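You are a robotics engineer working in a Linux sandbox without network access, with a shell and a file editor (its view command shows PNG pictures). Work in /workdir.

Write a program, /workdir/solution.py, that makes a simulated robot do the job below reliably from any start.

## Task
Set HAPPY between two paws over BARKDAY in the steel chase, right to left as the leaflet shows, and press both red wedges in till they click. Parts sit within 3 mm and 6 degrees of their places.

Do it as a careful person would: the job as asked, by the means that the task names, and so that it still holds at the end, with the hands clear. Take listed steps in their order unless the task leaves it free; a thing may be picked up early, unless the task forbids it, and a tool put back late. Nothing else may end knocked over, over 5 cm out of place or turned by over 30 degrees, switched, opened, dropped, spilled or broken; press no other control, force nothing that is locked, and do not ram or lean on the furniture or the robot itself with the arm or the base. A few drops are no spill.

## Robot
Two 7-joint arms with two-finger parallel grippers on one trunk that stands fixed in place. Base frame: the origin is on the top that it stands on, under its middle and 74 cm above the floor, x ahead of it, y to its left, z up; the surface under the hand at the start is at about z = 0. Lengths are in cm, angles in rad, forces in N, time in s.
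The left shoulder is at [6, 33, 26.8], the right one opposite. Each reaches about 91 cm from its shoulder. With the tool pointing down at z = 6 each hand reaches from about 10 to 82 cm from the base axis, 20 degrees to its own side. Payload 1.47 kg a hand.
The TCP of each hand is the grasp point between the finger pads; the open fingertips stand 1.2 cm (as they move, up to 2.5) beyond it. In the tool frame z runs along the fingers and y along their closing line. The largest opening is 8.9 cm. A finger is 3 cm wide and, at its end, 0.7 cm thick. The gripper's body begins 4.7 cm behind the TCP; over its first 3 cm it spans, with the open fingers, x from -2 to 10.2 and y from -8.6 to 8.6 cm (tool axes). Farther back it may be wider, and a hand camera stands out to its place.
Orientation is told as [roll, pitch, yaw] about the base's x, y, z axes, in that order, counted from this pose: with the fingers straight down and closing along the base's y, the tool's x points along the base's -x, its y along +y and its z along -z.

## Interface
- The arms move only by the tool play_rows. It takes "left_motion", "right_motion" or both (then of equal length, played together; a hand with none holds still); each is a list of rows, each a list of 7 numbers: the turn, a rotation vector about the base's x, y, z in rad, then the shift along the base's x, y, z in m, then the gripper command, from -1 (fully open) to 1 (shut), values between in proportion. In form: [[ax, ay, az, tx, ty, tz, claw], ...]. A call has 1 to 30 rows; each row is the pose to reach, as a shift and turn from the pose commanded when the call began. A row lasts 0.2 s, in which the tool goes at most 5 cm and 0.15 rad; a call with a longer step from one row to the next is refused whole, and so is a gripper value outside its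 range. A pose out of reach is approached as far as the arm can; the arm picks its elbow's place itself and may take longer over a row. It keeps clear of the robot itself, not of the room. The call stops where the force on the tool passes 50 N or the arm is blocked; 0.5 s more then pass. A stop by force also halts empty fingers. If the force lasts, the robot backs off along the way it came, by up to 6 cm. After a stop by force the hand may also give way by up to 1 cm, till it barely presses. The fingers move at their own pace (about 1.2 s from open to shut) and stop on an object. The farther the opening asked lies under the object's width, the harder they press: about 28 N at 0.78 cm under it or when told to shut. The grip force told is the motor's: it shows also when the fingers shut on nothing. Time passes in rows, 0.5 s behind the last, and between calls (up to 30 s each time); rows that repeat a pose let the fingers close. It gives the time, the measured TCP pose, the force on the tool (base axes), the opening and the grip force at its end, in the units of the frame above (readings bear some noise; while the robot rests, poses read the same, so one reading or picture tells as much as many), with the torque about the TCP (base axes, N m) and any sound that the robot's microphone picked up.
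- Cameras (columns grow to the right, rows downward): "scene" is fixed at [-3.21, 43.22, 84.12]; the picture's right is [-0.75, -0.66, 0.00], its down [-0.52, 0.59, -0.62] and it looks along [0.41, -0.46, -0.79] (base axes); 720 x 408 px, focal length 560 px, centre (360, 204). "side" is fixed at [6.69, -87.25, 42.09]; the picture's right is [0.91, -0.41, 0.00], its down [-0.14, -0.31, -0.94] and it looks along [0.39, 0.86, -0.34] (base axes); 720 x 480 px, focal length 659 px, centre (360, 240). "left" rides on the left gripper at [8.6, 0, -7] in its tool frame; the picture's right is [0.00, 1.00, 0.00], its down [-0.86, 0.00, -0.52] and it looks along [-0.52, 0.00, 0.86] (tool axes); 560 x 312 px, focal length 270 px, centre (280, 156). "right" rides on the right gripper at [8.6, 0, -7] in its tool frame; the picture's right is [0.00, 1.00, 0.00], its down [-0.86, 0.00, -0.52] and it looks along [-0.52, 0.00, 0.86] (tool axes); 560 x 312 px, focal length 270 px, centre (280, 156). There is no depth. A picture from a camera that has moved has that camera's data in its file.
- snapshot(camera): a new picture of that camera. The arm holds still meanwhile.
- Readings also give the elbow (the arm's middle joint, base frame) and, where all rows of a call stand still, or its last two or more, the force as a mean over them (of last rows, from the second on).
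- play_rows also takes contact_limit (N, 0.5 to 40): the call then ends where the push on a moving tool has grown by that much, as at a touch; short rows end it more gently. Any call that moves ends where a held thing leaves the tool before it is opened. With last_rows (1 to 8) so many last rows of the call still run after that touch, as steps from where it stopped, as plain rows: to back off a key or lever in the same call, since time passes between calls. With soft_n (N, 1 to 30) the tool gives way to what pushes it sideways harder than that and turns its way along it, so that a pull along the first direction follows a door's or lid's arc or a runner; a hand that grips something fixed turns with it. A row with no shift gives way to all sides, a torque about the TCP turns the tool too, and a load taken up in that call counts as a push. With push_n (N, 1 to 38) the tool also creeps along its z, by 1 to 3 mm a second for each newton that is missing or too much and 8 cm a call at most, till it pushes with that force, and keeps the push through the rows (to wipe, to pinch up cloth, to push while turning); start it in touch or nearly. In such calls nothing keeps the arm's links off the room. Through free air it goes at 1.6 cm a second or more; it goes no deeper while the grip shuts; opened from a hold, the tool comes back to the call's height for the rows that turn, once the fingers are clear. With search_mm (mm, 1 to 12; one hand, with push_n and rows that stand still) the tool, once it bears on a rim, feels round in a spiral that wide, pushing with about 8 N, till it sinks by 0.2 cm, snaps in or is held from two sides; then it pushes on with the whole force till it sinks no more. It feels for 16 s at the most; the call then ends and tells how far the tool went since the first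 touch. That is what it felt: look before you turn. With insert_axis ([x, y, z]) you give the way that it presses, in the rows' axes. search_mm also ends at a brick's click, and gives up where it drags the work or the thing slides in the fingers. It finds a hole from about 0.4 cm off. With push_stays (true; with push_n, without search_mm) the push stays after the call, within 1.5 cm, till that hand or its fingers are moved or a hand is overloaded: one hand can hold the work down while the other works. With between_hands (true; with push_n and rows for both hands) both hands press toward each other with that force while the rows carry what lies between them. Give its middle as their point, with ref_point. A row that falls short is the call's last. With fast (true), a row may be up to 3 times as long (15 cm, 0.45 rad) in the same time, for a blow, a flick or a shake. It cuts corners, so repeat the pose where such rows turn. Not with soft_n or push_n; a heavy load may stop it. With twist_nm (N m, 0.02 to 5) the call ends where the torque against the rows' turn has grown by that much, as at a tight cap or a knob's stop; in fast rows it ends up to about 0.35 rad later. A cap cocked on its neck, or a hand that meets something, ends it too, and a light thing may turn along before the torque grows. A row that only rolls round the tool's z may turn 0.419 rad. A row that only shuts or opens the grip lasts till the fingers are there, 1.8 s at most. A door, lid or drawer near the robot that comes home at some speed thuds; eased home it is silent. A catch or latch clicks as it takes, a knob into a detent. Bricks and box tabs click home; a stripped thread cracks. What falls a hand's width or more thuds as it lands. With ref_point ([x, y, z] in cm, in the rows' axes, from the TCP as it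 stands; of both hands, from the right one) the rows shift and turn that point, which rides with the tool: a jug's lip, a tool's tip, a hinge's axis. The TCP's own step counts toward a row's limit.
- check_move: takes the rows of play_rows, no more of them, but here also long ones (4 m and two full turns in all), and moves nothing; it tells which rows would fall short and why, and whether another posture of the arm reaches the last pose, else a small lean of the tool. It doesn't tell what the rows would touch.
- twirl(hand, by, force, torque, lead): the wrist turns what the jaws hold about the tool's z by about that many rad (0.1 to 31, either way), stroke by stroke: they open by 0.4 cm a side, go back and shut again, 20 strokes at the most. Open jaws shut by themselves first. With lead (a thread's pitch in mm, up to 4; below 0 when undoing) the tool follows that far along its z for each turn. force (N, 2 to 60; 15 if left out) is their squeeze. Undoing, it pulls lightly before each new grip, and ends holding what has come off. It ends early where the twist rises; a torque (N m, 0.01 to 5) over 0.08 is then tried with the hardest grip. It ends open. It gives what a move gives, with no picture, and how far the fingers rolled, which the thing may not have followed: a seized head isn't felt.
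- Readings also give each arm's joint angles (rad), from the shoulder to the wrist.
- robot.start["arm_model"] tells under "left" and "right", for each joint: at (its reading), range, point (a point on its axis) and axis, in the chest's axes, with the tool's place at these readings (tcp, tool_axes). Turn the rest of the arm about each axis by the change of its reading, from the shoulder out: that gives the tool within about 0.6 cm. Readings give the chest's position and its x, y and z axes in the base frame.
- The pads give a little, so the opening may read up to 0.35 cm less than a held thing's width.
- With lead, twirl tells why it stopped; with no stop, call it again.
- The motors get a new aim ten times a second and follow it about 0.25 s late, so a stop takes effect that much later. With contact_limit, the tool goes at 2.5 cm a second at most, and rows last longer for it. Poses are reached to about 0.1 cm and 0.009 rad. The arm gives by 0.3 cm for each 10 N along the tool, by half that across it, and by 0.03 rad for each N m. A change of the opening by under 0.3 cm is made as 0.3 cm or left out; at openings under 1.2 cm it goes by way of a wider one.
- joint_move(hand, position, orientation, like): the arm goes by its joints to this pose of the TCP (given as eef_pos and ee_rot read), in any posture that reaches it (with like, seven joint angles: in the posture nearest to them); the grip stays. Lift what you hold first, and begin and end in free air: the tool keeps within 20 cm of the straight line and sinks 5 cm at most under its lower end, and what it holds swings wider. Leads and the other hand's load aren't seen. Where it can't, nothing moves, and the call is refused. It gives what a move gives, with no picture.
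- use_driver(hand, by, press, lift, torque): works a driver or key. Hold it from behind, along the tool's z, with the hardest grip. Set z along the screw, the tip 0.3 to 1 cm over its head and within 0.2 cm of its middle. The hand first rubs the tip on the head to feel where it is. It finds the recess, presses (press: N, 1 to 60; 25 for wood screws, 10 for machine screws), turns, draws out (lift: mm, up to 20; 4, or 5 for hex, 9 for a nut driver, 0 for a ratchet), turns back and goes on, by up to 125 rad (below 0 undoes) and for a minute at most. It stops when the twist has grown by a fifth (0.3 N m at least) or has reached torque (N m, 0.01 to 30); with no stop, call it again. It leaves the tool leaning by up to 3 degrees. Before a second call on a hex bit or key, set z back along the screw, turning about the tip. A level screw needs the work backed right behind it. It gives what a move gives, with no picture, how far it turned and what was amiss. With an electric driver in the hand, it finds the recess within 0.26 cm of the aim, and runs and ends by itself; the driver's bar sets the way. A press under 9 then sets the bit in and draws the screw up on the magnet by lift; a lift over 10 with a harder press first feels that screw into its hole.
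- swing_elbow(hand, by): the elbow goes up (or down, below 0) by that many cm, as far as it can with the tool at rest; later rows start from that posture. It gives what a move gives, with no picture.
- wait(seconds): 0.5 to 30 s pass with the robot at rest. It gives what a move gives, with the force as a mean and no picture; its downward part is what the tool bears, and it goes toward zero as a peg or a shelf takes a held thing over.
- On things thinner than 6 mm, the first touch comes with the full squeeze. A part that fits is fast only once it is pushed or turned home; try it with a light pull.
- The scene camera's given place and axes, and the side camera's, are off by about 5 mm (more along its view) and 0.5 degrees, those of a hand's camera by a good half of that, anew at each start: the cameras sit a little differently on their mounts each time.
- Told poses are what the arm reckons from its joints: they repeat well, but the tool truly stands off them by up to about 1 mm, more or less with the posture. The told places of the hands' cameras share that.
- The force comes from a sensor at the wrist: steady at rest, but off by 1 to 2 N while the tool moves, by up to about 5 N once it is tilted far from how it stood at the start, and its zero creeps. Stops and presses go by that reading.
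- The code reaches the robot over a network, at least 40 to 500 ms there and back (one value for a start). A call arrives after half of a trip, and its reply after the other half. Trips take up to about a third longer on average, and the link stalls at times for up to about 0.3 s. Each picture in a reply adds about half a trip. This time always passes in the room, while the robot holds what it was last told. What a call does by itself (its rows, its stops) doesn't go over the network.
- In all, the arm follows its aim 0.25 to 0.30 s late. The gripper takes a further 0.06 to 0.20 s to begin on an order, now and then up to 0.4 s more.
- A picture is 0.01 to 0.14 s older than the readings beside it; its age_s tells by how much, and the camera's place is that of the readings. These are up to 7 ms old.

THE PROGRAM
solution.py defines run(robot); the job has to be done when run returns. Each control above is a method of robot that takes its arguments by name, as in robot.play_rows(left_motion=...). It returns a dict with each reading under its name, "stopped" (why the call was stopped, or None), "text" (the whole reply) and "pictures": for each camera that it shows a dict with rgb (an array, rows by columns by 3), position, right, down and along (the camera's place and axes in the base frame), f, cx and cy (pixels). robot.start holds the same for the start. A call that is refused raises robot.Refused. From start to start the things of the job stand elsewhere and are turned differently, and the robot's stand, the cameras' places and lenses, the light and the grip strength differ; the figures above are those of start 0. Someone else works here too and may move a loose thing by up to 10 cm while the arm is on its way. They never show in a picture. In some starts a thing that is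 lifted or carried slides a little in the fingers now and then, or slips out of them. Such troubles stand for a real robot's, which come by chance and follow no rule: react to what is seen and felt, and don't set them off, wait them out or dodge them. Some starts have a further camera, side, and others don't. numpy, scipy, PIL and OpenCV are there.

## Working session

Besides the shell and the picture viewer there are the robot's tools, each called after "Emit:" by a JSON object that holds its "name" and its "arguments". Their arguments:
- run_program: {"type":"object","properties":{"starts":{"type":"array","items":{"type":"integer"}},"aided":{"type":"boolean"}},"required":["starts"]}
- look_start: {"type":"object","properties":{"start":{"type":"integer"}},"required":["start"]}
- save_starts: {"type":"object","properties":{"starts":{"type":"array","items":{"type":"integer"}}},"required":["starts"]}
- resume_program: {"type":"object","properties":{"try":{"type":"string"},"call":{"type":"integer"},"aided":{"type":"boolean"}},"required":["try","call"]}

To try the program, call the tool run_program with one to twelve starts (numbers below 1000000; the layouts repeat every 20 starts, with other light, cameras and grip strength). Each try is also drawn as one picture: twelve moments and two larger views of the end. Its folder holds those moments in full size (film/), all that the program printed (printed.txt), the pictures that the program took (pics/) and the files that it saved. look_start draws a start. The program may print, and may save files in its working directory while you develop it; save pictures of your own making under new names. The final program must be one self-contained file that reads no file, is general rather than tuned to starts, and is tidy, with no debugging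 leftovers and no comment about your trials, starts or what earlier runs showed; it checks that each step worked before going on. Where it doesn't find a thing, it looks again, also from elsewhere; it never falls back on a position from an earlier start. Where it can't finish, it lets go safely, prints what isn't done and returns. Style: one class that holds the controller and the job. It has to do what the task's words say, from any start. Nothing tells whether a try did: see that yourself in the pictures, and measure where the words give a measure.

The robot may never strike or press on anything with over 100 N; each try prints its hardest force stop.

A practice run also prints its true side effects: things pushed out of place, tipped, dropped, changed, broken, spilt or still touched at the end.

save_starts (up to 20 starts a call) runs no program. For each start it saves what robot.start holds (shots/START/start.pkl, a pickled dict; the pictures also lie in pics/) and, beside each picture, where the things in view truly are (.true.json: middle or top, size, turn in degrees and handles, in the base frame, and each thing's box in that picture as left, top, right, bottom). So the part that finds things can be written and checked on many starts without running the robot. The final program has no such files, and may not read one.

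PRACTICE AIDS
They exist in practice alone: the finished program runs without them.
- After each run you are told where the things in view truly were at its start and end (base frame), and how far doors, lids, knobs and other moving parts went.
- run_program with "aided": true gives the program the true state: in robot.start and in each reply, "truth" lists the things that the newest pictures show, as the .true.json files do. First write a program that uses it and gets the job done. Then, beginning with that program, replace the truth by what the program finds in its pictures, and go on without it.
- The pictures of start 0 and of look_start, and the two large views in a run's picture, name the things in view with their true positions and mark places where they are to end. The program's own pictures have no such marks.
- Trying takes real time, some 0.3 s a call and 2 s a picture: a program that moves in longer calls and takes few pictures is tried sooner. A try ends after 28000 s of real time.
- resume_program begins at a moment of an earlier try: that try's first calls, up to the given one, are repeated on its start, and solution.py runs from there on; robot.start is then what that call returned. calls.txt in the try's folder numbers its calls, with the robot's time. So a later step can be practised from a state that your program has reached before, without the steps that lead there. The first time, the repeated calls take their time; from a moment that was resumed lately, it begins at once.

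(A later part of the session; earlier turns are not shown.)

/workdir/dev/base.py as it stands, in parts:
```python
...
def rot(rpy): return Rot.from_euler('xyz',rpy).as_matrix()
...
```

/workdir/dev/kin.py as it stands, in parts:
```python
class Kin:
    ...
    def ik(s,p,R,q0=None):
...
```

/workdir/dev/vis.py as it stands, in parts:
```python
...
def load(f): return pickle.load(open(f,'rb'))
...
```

```bash
cd /workdir; R=$(ls -d runs/* | tail -1); echo $R; cut -c1-400 $R/printed.txt
```

```text
runs/005_start0
zero t 95.3 [-0.055  0.02   9.99 ] [-0.003, -0.004, -1.757] F [-0.215  0.062 -0.1  ] T [ 0.006 -0.029  0.   ] op 2.52 28.1 
[0.998, 0.028, -0.276, 2.416, 0.014, 0.703, -0.672]
zero t 96.7 [-0.055  0.02   9.99 ] [-0.003, -0.004, -1.757] F [-0.197 -0.037 -0.1  ] T [ 0.027 -0.036  0.   ] op 2.52 27.6 
[0.998, 0.028, -0.276, 2.416, 0.014, 0.703, -0.672]
zero t 98.0 [-0.055  0.02   9.99 ] [-0.003, -0.004, -1.757] F [-0.215  0.062 -0.3  ] T [ 0.015 -0.028  0.   ] op 2.52 27.8 
[0.998, 0.028, -0.276, 2.416, 0.014, 0.703, -0.672]
zero t 99.4 [-0.055  0.02   9.99 ] [-0.003, -0.004, -1.757] F [-0.117  0.08  -0.2  ] T [-0.008 -0.012  0.   ] op 2.52 28.1 
[0.998, 0.028, -0.276, 2.416, 0.014, 0.703, -0.672]
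y+.03 t 100.8 [-0.055  0.02   9.99 ] [-0.003, -0.004, -1.757] F [-0.135  0.178 -0.2  ] T [-0.008 -0.012  0.   ] op 2.52 27.6 
y+.03 t 102.2 [-0.055  0.02   9.99 ] [-0.003, -0.004, -1.757] F [-0.037  0.197 -0.1  ] T [-0.01  -0.002  0.01 ] op 2.52 27.5 
y+.03 t 103.6 [0.007 0.072 9.97 ] [-0.003, -0.003, -1.756] F [-0.215  0.062 -0.2  ] T [ 0.006 -0.029  0.   ] op 2.52 28.1 
y+.03 t 105.0 [0.007 0.072 9.97 ] [-0.003, -0.003, -1.756] F [-0.098 -0.018 -0.3  ] T [ 0.014 -0.018  0.   ] op 2.52 27.8 
y+.03 t 106.3 [0.007 0.072 9.97 ] [-0.003, -0.003, -1.756] F [-0.098 -0.018 -0.2  ] T [ 0.023 -0.016  0.   ] op 2.52 28.1 
y+.03 t 107.7 [-0.011  0.222  9.97 ] [-0.003, -0.003, -1.756] F [ 0.037 -0.197 -0.2  ] T [0.039 0.007 0.01 ] op 2.52 28.0 
y+.03 t 109.1 [-0.019  0.21   9.97 ] [-0.004, -0.004, -1.757] F [-0.08  -0.117 -0.1  ] T [ 0.033 -0.014  0.01 ] op 2.52 28.0 
y+.03 t 110.5 [-0.019  0.21   9.96 ] [-0.004, -0.004, -1.757] F [ 0.   0.  -0.1] T [ 0.021 -0.006  0.01 ] op 2.52 27.7 
z-.03 t 111.9 [-0.019  0.21   9.96 ] [-0.004, -0.004, -1.757] F [-0.062 -0.215 -0.2  ] T [ 0.043 -0.012  0.01 ] op 2.52 27.9 
z-.03 t 113.3 [-0.019  0.21   9.96 ] [-0.004, -0.004, -1.757] F [ 0.135 -0.178 -0.3  ] T [0.037 0.017 0.01 ] op 2.52 28.0 
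z-.03 t 114.7 [-0.001  0.224  9.86 ] [-0.004, -0.004, -1.757] F [ 0.215 -0.062 -0.2  ] T [0.014 0.033 0.01 ] op 2.52 28.1 
z-.03 t 116.1 [-0.001  0.224  9.87 ] [-0.004, -0.004, -1.757] F [ 0.117 -0.08  -0.2  ] T [0.029 0.006 0.01 ] op 2.52 27.9 
z-.03 t 117.4 [-0.001  0.224  9.87 ] [-0.004, -0.004, -1.757] F [ 0.313 -0.043  0.   ] T [0.014 0.033 0.01 ] op 2.52 27.6 
z-.03 t 118.8 [-0.001  0.224  9.87 ] [-0.004, -0.004, -1.757] F [ 0.295  0.055 -0.1  ] T [0.014 0.033 0.01 ] op 2.52 27.9 
y+2 t 120.2 [-0.056  2.258  9.75 ] [-0.002, -0.003, -1.752] F [ 0.215 -0.062 -0.2  ] T [0.016 0.023 0.01 ] op 2.52 28.5 
y-2 t 121.5 [0.01  0.165 9.77 ] [-0.002, -0.003, -1.754] F [-0.018  0.098 -0.2  ] T [0. 0. 0.] op 2.52 27.9 
y+2 t 122.9 [-0.027  2.264  9.8  ] [-0.002, -0.003, -1.752] F [ 0.215 -0.062 -0.1  ] T [0.026 0.025 0.   ] op 2.52 27.9 
y-2 t 124.3 [0.012 0.206 9.75 ] [-0.002, -0.003, -1.754] F [ 0.062  0.215 -0.1  ] T [-0.02  -0.004 -0.01 ] op 2.52 28.0 
y+2 t 125.8 [0.008 2.24  9.76 ] [-0.002, -0.003, -1.752] F [-0.08  -0.117 -0.1  ] T [ 0.043 -0.012  0.   ] op 2.52 27.4 
y-2 t 127.1 [-0.021  0.22   9.79 ] [-0.002, -0.003, -1.754] F [-0.037  0.197  0.   ] T [-0.01  -0.002  0.   ] op 2.52 28.2 
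above t 128.9 [5.536 2.44  5.62 ] [0.002, 0.002, -1.752] F [-0.135  0.178  0.1  ] T [-0.006 -0.021  0.   ] op 2.52 27.8 
down t 134.2 [5.533 2.399 4.2  ] [0.0, 0.0, -1.752] F [-0.233  0.16   0.4  ] T [ 0.023 -0.016  0.   ] op 2.52 28.1 stopped in row 18 (right hand)
up t 136.3 [5.553 2.402 4.3  ] [0.0, 0.002, -1.752] F [-0.098 -0.018 -0.2  ] T [ 0.025 -0.026  0.   ] op 2.52 27.3 
side t 137.9 [5.481 2.46  4.4  ] [0.002, 0.0, -1.752] F [-0.16  -0.233 -0.2  ] T [-0.01  -0.002  0.   ] op 2.52 27.4 
side t 139.5 [5.532 2.46  4.4  ] [0.004, 0.0, -1.754] F [-0.971 -2.42  -0.2  ] T [-0.049 -0.009 -0.02 ] op 2.52 27.4 
side t 141.1 [5.53  2.469 4.4  ] [0.005, 0.002, -1.754] F [-0.044 -3.569 -0.8  ] T [-0.08  -0.005  0.01 ] op 2.52 28.3 
side t 142.7 [5.53  2.469 4.41 ] [0.007, 0.002, -1.754] F [-0.862 -4.638 -0.8  ] T [-0.145  0.014  0.05 ] op 2.52 27.5 
side t 144.3 [5.528 2.479 4.42 ] [0.009, 0.003, -1.756] F [ 0.809 -5.953 -1.6  ] T [-0.192 -0.005  0.04 ] op 2.52 28.3 
side t 145.8 [5.528 2.479 4.43 ] [0.009, 0.002, -1.756] F [-0.672 -6.739  0.4  ] T [-0.174  0.059  0.06 ] op 2.52 27.6 
back t 147.4 [5.563 2.455 4.33 ] [0.002, 0.002, -1.754] F [ 0.319 -1.161  0.2  ] T [-0.037 -0.017 -0.02 ] op 2.52 28.5 
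side t 149.0 [5.466 2.376 4.3  ] [0.0, 0.0, -1.752] F [ 0.025  0.412 -0.3  ] T [-0.023  0.016  0.   ] op 2.52 28.3 
side t 150.6 [5.535 2.389 4.39 ] [-0.001, 0.0, -1.752] F [-0.466  1.947 -0.3  ] T [ 0.053 -0.01  -0.02 ] op 2.52 28.0 
side t 152.2 [5.525 2.387 4.39 ] [-0.001, 0.001, -1.752] F [ 0.388  2.819 -0.3  ] T [ 0.076 -0.026 -0.02 ] op 2.52 28.3 
side t 153.8 [5.537 2.379 4.39 ] [-0.003, 0.0, -1.752] F [-0.699  3.735  0.3  ] T [ 0.088  0.017 -0.03 ] op 2.52 27.7 
side t 155.4 [5.537 2.379 4.39 ] [-0.005, 0.0, -1.753] F [-0.195  4.847  0.4  ] T [ 0.123 -0.007 -0.03 ] op 2.52 28.6 
side t 157.0 [5.537 2.379 4.38 ] [-0.005, 0.0, -1.753] F [-0.293  4.828  0.2  ] T [ 0.119 -0.039 -0.04 ] op 2.52 27.8 
back t 158.5 [5.535 2.389 4.38 ] [0.0, 0.002, -1.754] F [-0.239  1.278 -0.2  ] T [ 0.023 -0.016 -0.01 ] op 2.52 27.6 
end t 162.3 [6.571 2.451 4.32 ] [0.0, 0.0, -1.753] F [-1.057  0.209 -0.5  ] T [-0.029 -0.006 -0.01 ] op 2.52 27.7 stopped in row 14 (right hand)
push t 164.7 [6.573 2.441 4.34 ] [0.0, 0.0, -1.753] F [-0.897  0.443 -0.3  ] T [-0.028 -0.015  0.   ] op 2.52 27.9 
push t 166.3 [6.583 2.443 4.32 ] [0.0, -0.003, -1.754] F [-3.213  0.314  0.7  ] T [-0.025  0.026  0.   ] op 2.52 28.0 
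push t 167.8 [6.583 2.443 4.31 ] [0.0, -0.003, -1.754] F [-3.114  0.333  0.7  ] T [-0.027  0.036  0.   ] op 2.52 28.3 
push t 169.4 [6.583 2.443 4.31 ] [0.0, -0.003, -1.754] F [-2.783  0.191  0.3  ] T [-0.021  0.057  0.02 ] op 2.52 28.0 
[{'name': 'steel type chase', 'centre': [37.1, -5.5, 0.9], 'size': [20.0, 11.6, 1.7], 'yaw': 79.0, 'tilt': 0, 'foot_top_z': [0.0, 1.7]}, {'name': 'paw print type', 'centre': [36.2, 15.2, 3.6], 'size': [2.3, 2.5, 2.3], 'yaw': -92.0, 'tilt': 0, 'foot_top_z': [2.4, 4.7]}, {'name': 'paw print type', 'centre': [36.0, 1.8, 2.0], 'size': [2.3, 2.5, 2.3], 'yaw': 79.0, 'tilt': 0, 'foot_top_z': [0.8, 3.2]}]
```

```bash
cd /workdir; cat > dev/mot.py <<'EOF'
np.set_printoptions(precision=2,suppress=True,linewidth=170)
def wrap(a): return (a+np.pi)%(2*np.pi)-np.pi
def rz(a): return rot([0,0,a])
class M:
    def __init__(s,robot):
        s.r=robot; s.o=robot.start; s.n=0
        s.aim={h:s.pose(h) for h in ('left','right')}
        s.claw={h:(1. if s.o[h+'_grasp_force']>10 else 1-2*s.o[h+'_opening']/8.9) for h in s.aim}
        s.base={'left':np.array([6,33.]),'right':np.array([6,-33.])}
    def pose(s,h): return np.array(s.o[h+'_eef_pos'],float), rot(s.o[h+'_ee_rot'])
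    def show(s,h,tag):
        o=s.o; print(tag,'t',o['time'],o[h+'_eef_pos'],o[h+'_ee_rot'],'F',o[h+'_ft_force'],'T',o[h+'_torque'],'op',o[h+'_opening'],o[h+'_grasp_force'],[l for l in o['text'].split('\n') if not l.startswith(('left','right','chest','time'))])
    def play(s,h,poses,**kw):
        while poses:
            part,poses=poses[:30],poses[30:]
            p0,Ra=s.aim[h]
            rows=[[*map(float,Rot.from_matrix(R@Ra.T).as_rotvec()),*map(float,(p-p0)/100),float(np.clip(s.claw[h],-1,1))] for p,R in part]
            s.o=s.r.play_rows(**{h+'_motion':rows},**kw)
            pm,Rm=s.pose(h); p,R=part[-1]
            if s.o['stopped']:
                d=p-p0; L=np.linalg.norm(d)
                if 'row\'s line' in s.o['stopped'] and L>1e-6: s.aim[h]=(p0+d*np.dot(pm-p0,d)/L**2,R)
                else: s.aim[h]=(pm,Rm); print('STOP',s.o['stopped'])
                return False
            s.aim[h]=(p,R)
        return True
    def sync(s,h,g=0.3):
        p,R=s.aim[h]; pm,Rm=s.pose(h)
        if np.linalg.norm(pm-p)>0.3: g=1
        s.aim[h]=(p+g*(pm-p),Rot.from_rotvec(g*Rot.from_matrix(Rm@R.T).as_rotvec()).as_matrix()@R)
    def line(s,h,p,R=None,step=2.5,hold=1,**kw):
        p0,Ra=s.aim[h]; R=Ra if R is None else R; p=np.array(p,float)
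        w=Rot.from_matrix(R@Ra.T).as_rotvec()
        n=int(max(1,np.ceil(np.linalg.norm(p-p0)/step),np.ceil(np.linalg.norm(w)/0.12)))
        return s.play(h,[(p0+(p-p0)*k/n,Rot.from_rotvec(w*k/n).as_matrix()@Ra) for k in [*range(1,n+1)]+[n]*hold],**kw)
    def grip(s,h,op):
        s.claw[h]=1-2*op/8.9; s.play(h,[s.aim[h]])
    def cyl(s,h,p,R):
        d=p[:2]-s.base[h]; az=np.arctan2(d[1],d[0]); yaw=np.arctan2(R[1,0]-R[0,1],R[0,0]+R[1,1])
        tilt=Rot.from_matrix(rz(-yaw)@R).as_rotvec()
        return np.r_[np.hypot(*d),az,p[2],(yaw-az)%(2*np.pi),tilt]
    def uncyl(s,h,c):
        return np.r_[s.base[h]+c[0]*np.array([np.cos(c[1]),np.sin(c[1])]),c[2]], rz(c[1]+c[3])@Rot.from_rotvec(c[4:]).as_matrix()
    def travel(s,h,p,R):
        a,b=s.cyl(h,*s.aim[h]),s.cyl(h,np.array(p,float),R); d=b-a
        L=np.linalg.norm([d[0],d[1]*max(a[0],b[0]),d[2]]); A=np.linalg.norm([d[1]+d[3],*d[4:]])
        n=int(max(2,np.ceil(L/3.0)+1,np.ceil(A/0.11)+1))
        v=np.minimum(1,np.minimum(np.arange(n)+1,n-np.arange(n))/2); u=np.cumsum(v)/v.sum()
        ok=s.play(h,[s.uncyl(h,a+d*k) for k in [*u,1]]); s.sync(h); return ok
    def joint(s,h,p,R,kin):
        q,e=kin.ik(np.array(p,float),R)
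        s.o=s.r.joint_move(hand=h,position=[float(x) for x in p],orientation=Rot.from_matrix(R).as_euler('xyz').tolist(),like=q.tolist())
        s.aim[h]=(np.array(p,float),R)
    def snap(s,h,name,cam=None):
        cam=cam or h
        o=s.r.snapshot(camera=cam); s.n+=1
        d={'pic':dict(o['pictures'][cam]),'truth':o.get('truth'),'hand':h,'last':{k:v for k,v in s.o.items() if k not in('pictures','arm_model','truth')}}
        pickle.dump(d,open(f'{s.n:03d}_{name}.pkl','wb')); return d
EOF
cat > dev/ex4.py <<'EOF'
def run(robot):
    m=M(robot); kin={h:Kin(robot.start,h) for h in m.aim}
    T=robot.start['truth']; ch=T[0]; P=T[1:]
    C=np.array([*ch['centre'][:2],0]); cy=np.radians(ch['yaw']+0.4); Rc=rz(cy)
    w2=dict(P[14]); y=P[13]; w2['yaw']=y['yaw']; w2['centre']=np.array(y['centre'])+rz(np.radians(y['yaw']))@[4.2,0,0]; P.append(w2)
    home={'left':([30,36,25],rz(-1.57)),'right':([30,-36,25],rz(1.57))}
    for h in home: m.joint(h,*home[h],kin[h]); m.show(h,'home')
    edge=[8.15,8.15]; last=None
    for i,t in enumerate(P):
        line=0 if i<7 or i==14 else 1; w=t['size'][0]; wedge=i>=14
        h='left' if t['centre'][1]>C[1] else 'right'
        if last and last!=h: m.travel(last,*home[last])
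        last=h
        ty=np.radians(t['yaw']); off=1.5-w/2+0.15
        def bad(f):
            return min(min(c,2*np.pi-c) for c in (m.cyl(h,np.array(t['centre']),rz(ty+f))[3],m.cyl(h,C,rz(cy+f))[3]))
        f=max((0,np.pi),key=bad) if i%3 else (0 if bad(0)>0.4 else np.pi)
        G=np.array([*t['centre'][:2],0])+rz(ty)@[-off,0,0]
        m.claw[h]=1-2*3.6/8.9
        m.travel(h,G+[0,0,10.5],rz(ty+f)); m.snap(h,f'hover{i}')
        m.line(h,G+[0,0,6.15],step=0.5,contact_limit=6); m.snap(h,f'around{i}')
        m.grip(h,0); m.show(h,f'grip{i}')
        m.line(h,G+[0,0,10.5],step=1.5); m.snap(h,f'lift{i}')
        yl=2.42 if line==0 else -2.42
        x=edge[line]-w/2-off-(0.03 if wedge else 0.45)
        m.travel(h,C+Rc@[x,yl,10.5],rz(cy+f)); m.snap(h,f'over{i}')
        m.line(h,C+Rc@[x,yl,7.2]); m.snap(h,f'low{i}')
        if wedge:
            for k in range(14):
                m.line(h,C+Rc@[x,yl,5.9-0.15*k],hold=2); m.show(h,'  w')
                if abs(m.o[h+'_ft_force'][2])>35: break
            m.snap(h,f'seat{i}')
            m.grip(h,3.4); m.show(h,'open')
        else:
            m.line(h,C+Rc@[x,yl,4.0],step=0.2,contact_limit=6); m.show(h,'down')
            p=m.aim[h][0]; m.line(h,p+[0,0,0.05])
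            m.line(h,m.aim[h][0]+Rc@[1,0,0],step=0.1,contact_limit=4); m.show(h,'slide')
            q=Rc.T@(m.pose(h)[0]-C); print('   in chase',q,'front',q[0]+off+w/2,'expected',edge[line]); edge[line]=q[0]+off-w/2
            m.snap(h,f'seat{i}')
            m.grip(h,3.4)
        m.line(h,m.aim[h][0]*[1,1,0]+[0,0,10.5]); d=m.snap(h,f'after{i}'); print(m.o[h+'_joint angles'])
    m.travel(h,C+Rc@[0,0,14],rz(cy+f)); m.snap(h,'final')
    m.travel(h,*home[h])
EOF
cat dev/base.py dev/kin.py dev/mot.py dev/ex4.py > solution.py
```

```text
(no output)
```

Emit:
{"name": "run_program", "arguments": {"starts": [0], "aided": true}}

```text
start 0: the program ran to its end; ended at 718 s after 349 calls; force stops 0; side effects: none; picture: runs/006_start0/film.png
truly, at the start (base frame, cm): steel type chase middle [37.1, -5.5, 0.9], turned 79.0 degrees; paw print type middle [36.2, 15.2, 3.6], turned -92.0 degrees; letter h type middle [43.0, -39.8, 3.6], turned -69.0 degrees; letter a type middle [36.0, 11.0, 3.6], turned -92.0 degrees; letter p type middle [30.3, 19.7, 3.6], turned -92.0 degrees; letter p type middle [38.4, -28.0, 3.6], turned -69.0 degrees; letter y type middle [36.7, 27.8, 3.6], turned -92.0 degrees; paw print type middle [31.3, -26.3, 3.6], turned -69.0 degrees; letter b type middle [36.3, 19.4, 3.6], turned -92.0 degrees; letter a type middle [30.0, 11.3, 3.6], turned -92.0 degrees; letter r type middle [34.4, -34.1, 3.6], turned -69.0 degrees; letter k type middle [30.7, 28.1, 3.6], turned -92.0 degrees; letter d type middle [36.9, -24.1, 3.6], turned -69.0 degrees; letter a type middle [41.5, -35.8, 3.6], turned -69.0 degrees; letter y type middle [35.9, -38.0, 3.6], turned -69.0 degrees; red locking wedge middle [30.2, 15.5, 3.5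], turned -92.0 degrees
truly, at the end (base frame, cm): steel type chase middle [37.1, -5.5, 0.9], turned 79.0 degrees; paw print type middle [36.0, 1.8, 1.9], turned 79.0 degrees; letter h type middle [35.6, -0.3, 1.9], turned 79.0 degrees; letter a type middle [35.2, -2.4, 1.9], turned 79.0 degrees; letter p type middle [34.9, -4.5, 1.9], turned 79.0 degrees; letter p type middle [34.5, -6.3, 1.9], turned 79.0 degrees; letter y type middle [34.2, -8.3, 1.9], turned 79.0 degrees; paw print type middle [33.7, -10.5, 1.9], turned 79.0 degrees; letter b type middle [40.8, 1.1, 1.9], turned 79.0 degrees; letter a type middle [40.4, -1.0, 1.9], turned 79.0 degrees; letter r type middle [40.0, -3.1, 1.9], turned 79.0 degrees; letter k type middle [39.6, -5.1, 1.9], turned 79.0 degrees; letter d type middle [39.2, -7.2, 1.9], turned 79.0 degrees; letter a type middle [38.8, -9.3, 1.9], turned 79.0 degrees; letter y type middle [38.4, -11.4, 1.9], turned 79.0 degrees; red locking wedge middle [33.4, -12.4, 1.9], turned 79.0 degrees
4] T [-0.12, -0.01, 0.0] op 2.52 27.6 []
  w t 636.3 [33.18, -13.19, 4.56] [0.0, 0.004, 1.381] F [-0.4, -2.6, 2.2] T [-0.08, 0.01, 0.01] op 2.52 27.8 []
  w t 637.9 [33.19, -13.2, 4.55] [0.001, 0.004, 1.381] F [-1.1, -1.7, 4.5] T [-0.03, 0.03, 0.02] op 2.52 27.6 []
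  w t 639.5 [33.21, -13.21, 4.55] [0.001, 0.004, 1.381] F [-1.8, -0.8, 6.5] T [0.01, 0.04, 0.03] op 2.52 27.8 []
  w t 641.0 [33.21, -13.23, 4.54] [0.002, 0.002, 1.382] F [-3.4, 1.1, 11.0] T [0.11, 0.07, 0.08] op 2.52 28.1 []
open t 643.7 [33.19, -13.21, 4.54] [0.004, 0.0, 1.381] F [0.1, 0.0, -0.3] T [0.01, 0.01, 0.01] op 3.44 0.1 []
[-1.567, -0.428, 2.553, 1.932, 0.307, 0.871, -0.934]
grip15 t 669.2 [37.09, -40.99, 6.14] [-0.004, 0.0, -1.203] F [0.3, 0.0, 0.1] T [0.0, 0.04, 0.02] op 2.52 27.9 []
  w t 685.2 [37.99, -14.02, 5.93] [0.002, 0.004, 1.389] F [-0.3, -2.0, 0.4] T [-0.05, 0.08, 0.02] op 2.52 27.9 []
  w t 686.8 [38.01, -14.05, 5.74] [0.002, 0.004, 1.389] F [0.4, -1.4, 0.1] T [-0.06, 0.07, 0.0] op 2.52 28.3 []
  w t 688.4 [37.93, -14.0, 5.64] [0.002, 0.004, 1.388] F [0.4, -2.2, 0.5] T [-0.05, 0.09, -0.01] op 2.52 28.0 []
  w t 690.0 [37.95, -14.02, 5.51] [0.002, 0.004, 1.389] F [0.2, -1.6, 0.2] T [-0.02, 0.09, 0.01] op 2.52 27.5 []
  w t 691.6 [37.94, -14.05, 5.31] [0.002, 0.004, 1.389] F [0.5, -1.2, 0.1] T [0.0, 0.1, 0.01] op 2.52 28.3 []
  w t 693.2 [37.99, -14.01, 5.2] [0.002, 0.004, 1.389] F [-0.1, -1.8, 0.1] T [-0.08, 0.08, 0.02] op 2.52 27.8 []
  w t 694.8 [37.97, -14.01, 4.99] [0.002, 0.004, 1.389] F [0.3, -1.7, 0.4] T [-0.02, 0.1, 0.0] op 2.52 28.1 []
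  w t 696.4 [37.94, -14.05, 4.91] [0.002, 0.004, 1.389] F [0.3, -1.3, 0.3] T [0.0, 0.08, 0.01] op 2.52 28.0 []
  w t 698.0 [38.01, -14.02, 4.67] [0.002, 0.004, 1.389] F [-0.2, -2.4, 0.1] T [0.0, 0.07, 0.02] op 2.52 27.9 []
  w t 699.6 [37.98, -14.02, 4.6] [0.002, 0.002, 1.389] F [-0.6, -1.3, 0.7] T [0.01, 0.08, 0.02] op 2.52 27.8 []
  w t 701.1 [37.98, -14.01, 4.56] [0.002, 0.002, 1.389] F [-1.5, -1.8, 3.7] T [0.01, 0.08, 0.02] op 2.52 28.0 []
  w t 702.7 [37.99, -14.0, 4.55] [0.005, 0.002, 1.39] F [-4.8, -3.6, 11.5] T [0.03, 0.16, 0.01] op 2.52 28.1 []
  w t 704.3 [37.99, -14.0, 4.53] [0.007, 0.0, 1.387] F [-6.4, -4.5, 15.4] T [0.05, 0.2, 0.0] op 2.52 28.1 []
  w t 705.9 [38.01, -13.98, 4.39] [0.007, 0.0, 1.389] F [-7.1, -5.1, 17.8] T [0.08, 0.16, -0.08] op 2.52 27.7 []
open t 708.5 [38.01, -14.0, 4.4] [0.007, 0.002, 1.389] F [0.5, 0.0, -0.2] T [-0.01, 0.08, 0.01] op 3.44 0.1 []
[1.529, -0.218, -1.007, 2.557, -0.274, 0.724, 2.496]
```

```bash
cd /workdir; R=$(ls -d runs/* | tail -1); echo $R; cut -c1-185 $R/printed.txt | grep -v "^grip\|^\["
```

```text
runs/006_start0
home t 5.6 [29.96, 36.02, 25.01] [0.001, 0.001, -1.569] F [0.2, 0.2, -0.1] T [-0.03, 0.03, 0.0] op 8.88 0.1 []
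home t 11.0 [29.95, -35.96, 24.98] [-0.005, 0.002, 1.572] F [0.1, -0.1, 0.0] T [0.03, 0.03, 0.01] op 8.88 0.1 []
down t 37.7 [35.88, 0.87, 4.86] [0.0, 0.0, 1.386] F [0.1, 0.7, 0.5] T [-0.04, 0.03, 0.01] op 2.52 28.1 ["stopped in row 15 (left hand): the force on the tool changed by as much as was a
slide t 41.8 [35.92, 1.36, 4.88] [0.0, 0.0, 1.386] F [0.1, -0.7, -0.1] T [-0.08, 0.03, 0.02] op 2.52 27.6 ["stopped in row 9 (left hand): the force on the tool changed by as much as was
   in chase [6.53 2.42 4.88] front 8.175873901442934 expected 8.15
down t 79.3 [35.42, -1.29, 4.45] [-0.007, 0.004, -1.752] F [-0.1, -0.3, 1.0] T [0.0, 0.02, 0.0] op 2.52 27.5 ["stopped in row 17 (right hand): the force on the tool changed by as much a
slide t 83.2 [35.53, -0.92, 4.46] [-0.007, -0.001, -1.752] F [0.1, -1.3, 0.2] T [0.01, 0.05, 0.0] op 2.52 27.5 ["stopped in row 8 (right hand): the force on the tool changed by as much 
   in chase [4.21 2.39 4.46] front 5.863040278642988 expected 5.875873901442933
down t 122.0 [35.05, -3.44, 4.47] [0.0, -0.004, 1.382] F [-0.1, 0.2, 0.2] T [0.0, 0.04, 0.0] op 2.56 28.0 ["stopped in row 16 (left hand): the force on the tool changed by as much as wa
slide t 126.4 [35.1, -2.92, 4.58] [-0.002, 0.005, 1.38] F [0.0, -1.4, -0.3] T [-0.06, 0.02, 0.0] op 2.52 28.1 ["stopped in row 10 (left hand): the force on the tool changed by as much a
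   in chase [2.17 2.44 4.58] front 3.81807049958041 expected 3.763040278642988
down t 163.0 [34.69, -5.51, 4.4] [0.0, 0.0, 1.388] F [0.0, 0.6, 0.2] T [-0.03, 0.03, 0.0] op 2.52 27.8 ["stopped in row 17 (left hand): the force on the tool changed by as much as was a
slide t 167.4 [34.73, -4.99, 4.49] [0.0, 0.004, 1.388] F [-0.1, -1.6, -0.9] T [-0.08, 0.04, -0.01] op 2.52 28.1 ["stopped in row 11 (left hand): the force on the tool changed by as much
   in chase [0.07 2.42 4.49] front 1.715332327114125 expected 1.6180704995804098
down t 204.7 [34.36, -7.3, 4.47] [-0.003, 0.0, -1.756] F [-0.4, 0.0, 0.4] T [-0.01, -0.03, 0.01] op 2.52 28.4 ["stopped in row 16 (right hand): the force on the tool changed by as much 
slide t 208.6 [34.34, -6.95, 4.51] [-0.003, 0.0, -1.756] F [-0.6, -2.0, -0.1] T [-0.02, -0.03, 0.0] op 2.52 27.7 ["stopped in row 8 (right hand): the force on the tool changed by as muc
   in chase [-1.93  2.45  4.51] front -0.2829619839579609 expected -0.18466767288587493
down t 246.8 [33.97, -9.27, 4.35] [-0.003, -0.002, 1.389] F [0.0, 0.1, -0.1] T [0.0, 0.05, -0.01] op 2.52 27.6 ["stopped in row 17 (left hand): the force on the tool changed by as much 
slide t 251.4 [34.02, -8.69, 4.49] [-0.005, 0.005, 1.386] F [-0.1, -2.2, -0.9] T [-0.04, 0.03, 0.0] op 2.52 27.4 ["stopped in row 12 (left hand): the force on the tool changed by as muc
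   in chase [-3.7   2.44  4.49] front -2.0521339236742557 expected -2.182961983957961
down t 297.9 [33.6, -11.12, 4.48] [0.004, 0.003, 1.386] F [-0.4, -0.2, 0.5] T [0.01, 0.0, 0.01] op 2.52 27.8 ["stopped in row 17 (right hand): the force on the tool changed by as much a
slide t 301.9 [33.64, -10.81, 4.5] [0.005, 0.008, 1.384] F [-0.6, -2.4, -0.2] T [-0.04, 0.01, 0.02] op 2.52 27.8 ["stopped in row 8 (right hand): the force on the tool changed by as muc
   in chase [-5.86  2.42  4.5 ] front -4.205858377104146 expected -4.152133923674255
down t 336.9 [40.57, -0.01, 4.5] [-0.002, -0.004, 1.388] F [0.0, 0.6, 0.0] T [-0.06, 0.09, 0.0] op 2.56 28.1 ["stopped in row 17 (left hand): the force on the tool changed by as much as
slide t 341.0 [40.6, 0.49, 4.51] [-0.002, -0.002, 1.386] F [-0.2, -0.9, -0.5] T [-0.07, 0.02, -0.01] op 2.56 28.3 ["stopped in row 9 (left hand): the force on the tool changed by as muc
   in chase [ 6.53 -2.34  4.51] front 8.181612468550352 expected 8.15
down t 378.2 [40.19, -1.88, 4.36] [-0.002, 0.0, 1.387] F [-0.1, 0.5, 0.1] T [0.0, 0.04, 0.0] op 2.56 28.8 ["stopped in row 17 (left hand): the force on the tool changed by as much as wa
slide t 382.3 [40.26, -1.43, 4.38] [-0.004, 0.002, 1.387] F [0.0, -1.2, -0.8] T [-0.05, 0.03, -0.02] op 2.56 28.4 ["stopped in row 9 (left hand): the force on the tool changed by as muc
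   in chase [ 4.58 -2.36  4.38] front 6.231833138974881 expected 6.181612468550352
down t 428.3 [39.84, -4.0, 4.69] [0.0, 0.002, 1.389] F [-0.1, -0.2, 0.4] T [0.03, 0.01, 0.02] op 2.52 27.8 ["stopped in row 14 (right hand): the force on the tool changed by as much as 
slide t 432.0 [39.89, -3.69, 4.67] [0.0, 0.004, 1.389] F [-0.1, -1.3, -0.4] T [-0.03, 0.02, 0.01] op 2.52 28.4 ["stopped in row 7 (right hand): the force on the tool changed by as much 
   in chase [ 2.29 -2.41  4.67] front 3.9423372501701825 expected 4.031833138974882
down t 467.6 [39.43, -6.11, 4.37] [0.002, 0.0, 1.384] F [-0.2, 0.1, 0.1] T [0.02, 0.01, 0.02] op 2.52 27.9 ["stopped in row 16 (left hand): the force on the tool changed by as much as w
slide t 472.1 [39.47, -5.54, 4.53] [0.002, 0.007, 1.381] F [0.0, -1.9, -0.6] T [-0.05, 0.02, 0.01] op 2.52 27.9 ["stopped in row 11 (left hand): the force on the tool changed by as much
   in chase [ 0.4  -2.34  4.53] front 2.046647286986164 expected 1.9423372501701825
down t 509.8 [39.08, -8.13, 4.45] [0.0, 0.002, -1.754] F [-0.8, -0.4, 0.2] T [0.06, 0.09, 0.03] op 2.52 28.0 ["stopped in row 16 (right hand): the force on the tool changed by as much a
slide t 514.0 [39.15, -7.69, 4.44] [0.0, 0.0, -1.754] F [-0.5, -2.2, 0.0] T [0.07, 0.05, 0.02] op 2.52 27.5 ["stopped in row 9 (right hand): the force on the tool changed by as much as 
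   in chase [-1.78 -2.42  4.44] front -0.12552814588144856 expected -0.15335271301383613
down t 546.3 [38.66, -10.2, 4.44] [0.0, 0.004, 1.386] F [0.4, 0.0, 0.3] T [-0.01, 0.08, 0.01] op 2.52 28.2 ["stopped in row 16 (right hand): the force on the tool changed by as much as 
slide t 550.2 [38.76, -9.81, 4.46] [0.0, 0.005, 1.386] F [-0.3, -1.9, 0.0] T [-0.06, 0.04, 0.01] op 2.52 28.0 ["stopped in row 8 (right hand): the force on the tool changed by as much a
   in chase [-3.93 -2.42  4.46] front -2.2810921128174653 expected -2.225528145881449
down t 579.9 [38.27, -12.38, 4.49] [0.002, -0.003, -1.751] F [0.1, -0.1, 0.5] T [0.01, 0.06, 0.01] op 2.52 28.3 ["stopped in row 16 (right hand): the force on the tool changed by as muc
slide t 584.3 [38.38, -11.92, 4.5] [0.002, -0.005, -1.753] F [-0.4, -2.7, 0.5] T [-0.01, 0.03, 0.01] op 2.52 27.9 ["stopped in row 10 (right hand): the force on the tool changed by as m
   in chase [-6.07 -2.44  4.5 ] front -4.424987212755858 expected -4.481092112817466
  w t 620.5 [33.18, -13.09, 5.9] [0.002, 0.0, 1.38] F [0.2, -0.2, -0.3] T [-0.03, 0.04, 0.02] op 2.52 27.5 []
  w t 622.1 [33.18, -13.11, 5.79] [0.002, 0.0, 1.38] F [-0.1, -0.3, -0.3] T [-0.01, -0.01, 0.02] op 2.52 27.3 []
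  w t 623.7 [33.17, -13.08, 5.56] [0.002, 0.0, 1.38] F [0.0, -0.4, -0.5] T [0.01, 0.01, 0.01] op 2.52 27.7 []
  w t 625.3 [33.19, -13.12, 5.46] [0.002, 0.0, 1.38] F [0.2, -0.3, -0.5] T [0.01, 0.03, 0.01] op 2.52 27.8 []
  w t 626.9 [33.17, -13.11, 5.35] [0.002, 0.0, 1.38] F [0.1, -0.2, -0.6] T [0.0, 0.02, 0.01] op 2.52 28.1 []
  w t 628.5 [33.19, -13.12, 5.12] [0.002, 0.0, 1.38] F [0.4, 0.0, -0.7] T [0.0, 0.05, 0.01] op 2.52 27.8 []
  w t 630.0 [33.21, -13.12, 5.04] [0.002, 0.0, 1.38] F [0.3, -0.2, -0.3] T [0.03, 0.03, 0.02] op 2.52 28.1 []
  w t 631.6 [33.19, -13.11, 4.81] [0.002, 0.0, 1.38] F [0.2, 0.0, -0.7] T [0.0, 0.03, 0.01] op 2.52 28.2 []
  w t 633.2 [33.17, -13.19, 4.75] [0.002, 0.001, 1.38] F [-0.1, -2.6, -0.7] T [-0.05, -0.04, 0.0] op 2.52 28.0 []
  w t 634.8 [33.16, -13.18, 4.6] [0.0, 0.005, 1.381] F [0.2, -3.4, -0.4] T [-0.12, -0.01, 0.0] op 2.52 27.6 []
  w t 636.3 [33.18, -13.19, 4.56] [0.0, 0.004, 1.381] F [-0.4, -2.6, 2.2] T [-0.08, 0.01, 0.01] op 2.52 27.8 []
  w t 637.9 [33.19, -13.2, 4.55] [0.001, 0.004, 1.381] F [-1.1, -1.7, 4.5] T [-0.03, 0.03, 0.02] op 2.52 27.6 []
  w t 639.5 [33.21, -13.21, 4.55] [0.001, 0.004, 1.381] F [-1.8, -0.8, 6.5] T [0.01, 0.04, 0.03] op 2.52 27.8 []
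  w t 641.0 [33.21, -13.23, 4.54] [0.002, 0.002, 1.382] F [-3.4, 1.1, 11.0] T [0.11, 0.07, 0.08] op 2.52 28.1 []
open t 643.7 [33.19, -13.21, 4.54] [0.004, 0.0, 1.381] F [0.1, 0.0, -0.3] T [0.01, 0.01, 0.01] op 3.44 0.1 []
  w t 685.2 [37.99, -14.02, 5.93] [0.002, 0.004, 1.389] F [-0.3, -2.0, 0.4] T [-0.05, 0.08, 0.02] op 2.52 27.9 []
  w t 686.8 [38.01, -14.05, 5.74] [0.002, 0.004, 1.389] F [0.4, -1.4, 0.1] T [-0.06, 0.07, 0.0] op 2.52 28.3 []
  w t 688.4 [37.93, -14.0, 5.64] [0.002, 0.004, 1.388] F [0.4, -2.2, 0.5] T [-0.05, 0.09, -0.01] op 2.52 28.0 []
  w t 690.0 [37.95, -14.02, 5.51] [0.002, 0.004, 1.389] F [0.2, -1.6, 0.2] T [-0.02, 0.09, 0.01] op 2.52 27.5 []
  w t 691.6 [37.94, -14.05, 5.31] [0.002, 0.004, 1.389] F [0.5, -1.2, 0.1] T [0.0, 0.1, 0.01] op 2.52 28.3 []
  w t 693.2 [37.99, -14.01, 5.2] [0.002, 0.004, 1.389] F [-0.1, -1.8, 0.1] T [-0.08, 0.08, 0.02] op 2.52 27.8 []
  w t 694.8 [37.97, -14.01, 4.99] [0.002, 0.004, 1.389] F [0.3, -1.7, 0.4] T [-0.02, 0.1, 0.0] op 2.52 28.1 []
  w t 696.4 [37.94, -14.05, 4.91] [0.002, 0.004, 1.389] F [0.3, -1.3, 0.3] T [0.0, 0.08, 0.01] op 2.52 28.0 []
  w t 698.0 [38.01, -14.02, 4.67] [0.002, 0.004, 1.389] F [-0.2, -2.4, 0.1] T [0.0, 0.07, 0.02] op 2.52 27.9 []
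  w t 699.6 [37.98, -14.02, 4.6] [0.002, 0.002, 1.389] F [-0.6, -1.3, 0.7] T [0.01, 0.08, 0.02] op 2.52 27.8 []
  w t 701.1 [37.98, -14.01, 4.56] [0.002, 0.002, 1.389] F [-1.5, -1.8, 3.7] T [0.01, 0.08, 0.02] op 2.52 28.0 []
  w t 702.7 [37.99, -14.0, 4.55] [0.005, 0.002, 1.39] F [-4.8, -3.6, 11.5] T [0.03, 0.16, 0.01] op 2.52 28.1 []
  w t 704.3 [37.99, -14.0, 4.53] [0.007, 0.0, 1.387] F [-6.4, -4.5, 15.4] T [0.05, 0.2, 0.0] op 2.52 28.1 []
  w t 705.9 [38.01, -13.98, 4.39] [0.007, 0.0, 1.389] F [-7.1, -5.1, 17.8] T [0.08, 0.16, -0.08] op 2.52 27.7 []
open t 708.5 [38.01, -14.0, 4.4] [0.007, 0.002, 1.389] F [0.5, 0.0, -0.2] T [-0.01, 0.08, 0.01] op 3.44 0.1 []
```

View /workdir/runs/006_start0/film.png

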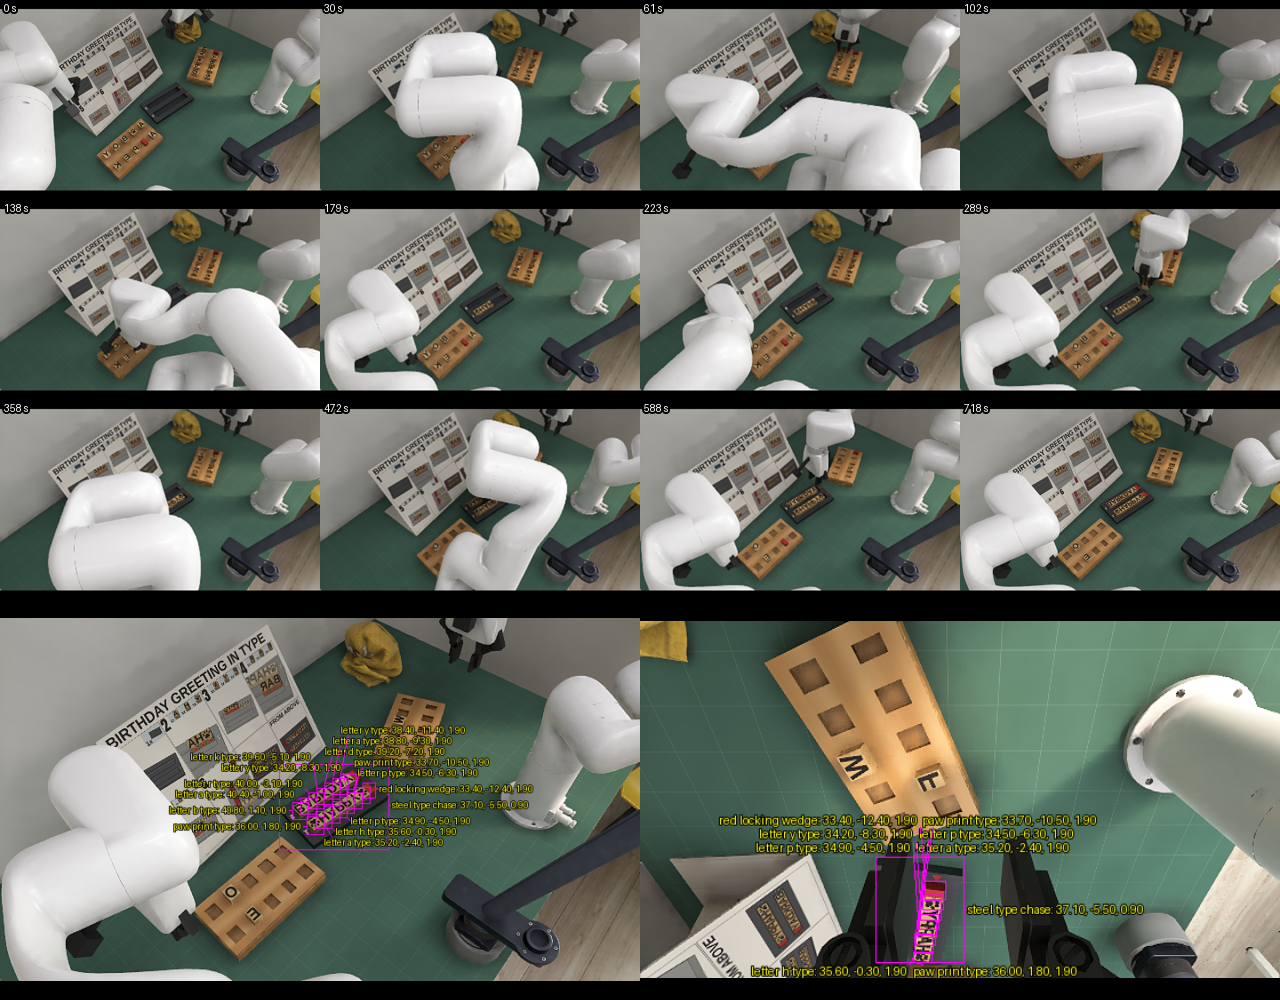

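```bash
cd /workdir; R=runs/006_start0; grep "^\[\|^grip" $R/printed.txt | cut -c1-130; cat > dev/pk.py <<'EOF'
import sys,pickle,numpy as np
from PIL import Image
def mont(files,out,cols,scale):
    ims=[Image.fromarray(pickle.load(open(f,'rb'))['pic']['rgb'][::-1,::-1]) for f in files]
    ims=[i.resize((int(i.width*scale),int(i.height*scale)),Image.LANCZOS) for i in ims]
    w=max(i.width for i in ims); h=max(i.height for i in ims)
    M=Image.new('RGB',(w*cols,h*((len(ims)+cols-1)//cols)))
    for k,i in enumerate(ims): M.paste(i,((k%cols)*w,(k//cols)*h))
    M.save(out)
if __name__=='__main__': mont(sys.argv[4:],sys.argv[1],int(sys.argv[2]),float(sys.argv[3]))
EOF
python3 dev/pk.py tmp/m.png 3 1.1 $R/*_{lift0,over0,seat0,over4,low4,seat4,lift14,over14,low14,seat14,after15,final}.pkl; tail -3 $R/calls.txt
```

```text
grip0 t 20.2 [36.24, 15.71, 6.18] [0.0, -0.004, -1.604] F [0.3, 0.2, -0.1] T [-0.03, 0.03, 0.0] op 2.56 27.6 []
[0.26, 0.086, 0.553, 2.342, -0.068, 0.726, -0.894]
grip1 t 63.7 [42.73, -39.2, 6.14] [-0.005, 0.002, 1.939] F [0.0, -0.3, 0.3] T [0.04, 0.02, 0.0] op 2.52 27.7 []
[0.428, 0.084, 0.4, 2.337, -0.042, 0.733, -0.531]
grip2 t 104.2 [35.96, 11.59, 6.15] [0.007, 0.0, -1.605] F [0.1, 0.1, -0.3] T [-0.01, 0.02, 0.0] op 2.56 27.7 []
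[-0.29, 0.429, 1.227, 2.213, -0.545, 0.853, -0.475]
grip3 t 144.9 [30.31, 20.41, 6.18] [0.005, 0.002, -1.609] F [0.0, 0.2, -0.4] T [-0.04, 0.01, 0.0] op 2.52 27.6 []
[-1.293, -0.328, 2.183, 2.175, 0.375, 0.808, -1.103]
grip4 t 189.1 [38.16, -27.38, 6.17] [-0.006, 0.004, 1.941] F [0.0, 0.0, 0.2] T [0.01, 0.0, 0.01] op 2.52 28.1 []
[0.314, -0.086, 0.431, 2.522, 0.058, 0.698, -0.688]
grip5 t 228.7 [36.75, 28.4, 6.08] [-0.002, 0.002, -1.607] F [-0.9, 0.1, 0.0] T [0.0, 0.04, -0.02] op 2.56 27.9 []
[-1.543, -0.323, 2.491, 2.084, 0.269, 0.808, -0.967]
grip6 t 279.3 [31.11, -25.83, 6.19] [0.0, 0.002, -1.202] F [-0.3, -0.2, -0.3] T [0.03, -0.02, 0.01] op 2.52 28.2 []
[0.037, -0.218, 0.654, 2.616, 0.201, 0.709, 2.285]
grip7 t 319.0 [36.32, 20.13, 6.21] [-0.002, 0.005, -1.6] F [0.4, 0.1, -0.1] T [-0.03, 0.05, 0.0] op 2.56 27.7 []
[-1.796, -0.227, 2.534, 2.19, 0.182, 0.771, -1.133]
grip8 t 360.1 [29.96, 11.89, 6.09] [0.004, -0.003, -1.602] F [0.3, 0.1, -0.5] T [-0.01, 0.04, 0.0] op 2.56 28.4 []
[-1.78, -0.262, 2.548, 2.147, 0.206, 0.785, -1.117]
grip9 t 410.0 [34.18, -33.42, 6.15] [0.0, 0.005, -1.208] F [-1.2, -0.4, -0.2] T [0.01, 0.04, 0.02] op 2.52 28.0 []
[0.908, 0.115, -0.194, 2.29, 0.03, 0.74, 2.445]
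grip10 t 449.7 [30.68, 28.67, 6.14] [0.002, 0.0, -1.604] F [0.4, 0.1, -0.5] T [-0.01, 0.05, 0.01] op 2.56 27.6 []
[-1.599, -0.389, 2.405, 2.03, 0.342, 0.852, -1.145]
grip11 t 494.2 [36.7, -23.59, 6.12] [-0.002, -0.002, 1.932] F [0.3, -0.1, -0.1] T [0.02, 0.06, 0.01] op 2.52 28.0 []
[1.36, 0.028, -0.709, 2.407, 0.026, 0.714, -0.754]
grip12 t 527.8 [41.34, -35.3, 6.16] [0.002, 0.005, -1.203] F [0.0, -0.1, -0.2] T [0.01, 0.05, 0.01] op 2.52 27.4 []
[0.967, -0.026, -0.349, 2.461, -0.019, 0.709, 2.388]
grip13 t 564.2 [35.69, -37.42, 6.18] [-0.004, 0.0, 1.934] F [0.2, -0.1, 0.0] T [0.0, 0.01, 0.0] op 2.52 27.9 []
[1.681, -0.157, -1.107, 2.508, -0.223, 0.719, -0.642]
grip14 t 605.2 [30.26, 16.42, 6.16] [0.002, 0.004, -1.607] F [-0.4, 0.2, -0.5] T [-0.03, 0.0, 0.01] op 2.52 27.8 []
[-1.567, -0.428, 2.553, 1.932, 0.307, 0.871, -0.934]
grip15 t 669.2 [37.09, -40.99, 6.14] [-0.004, 0.0, -1.203] F [0.3, 0.0, 0.1] T [0.0, 0.04, 0.02] op 2.52 27.9 []
[1.529, -0.218, -1.007, 2.557, -0.274, 0.724, 2.496]
347 713.2 s play_rows
348 713.7 s snapshot
349 718.0 s play_rows
```

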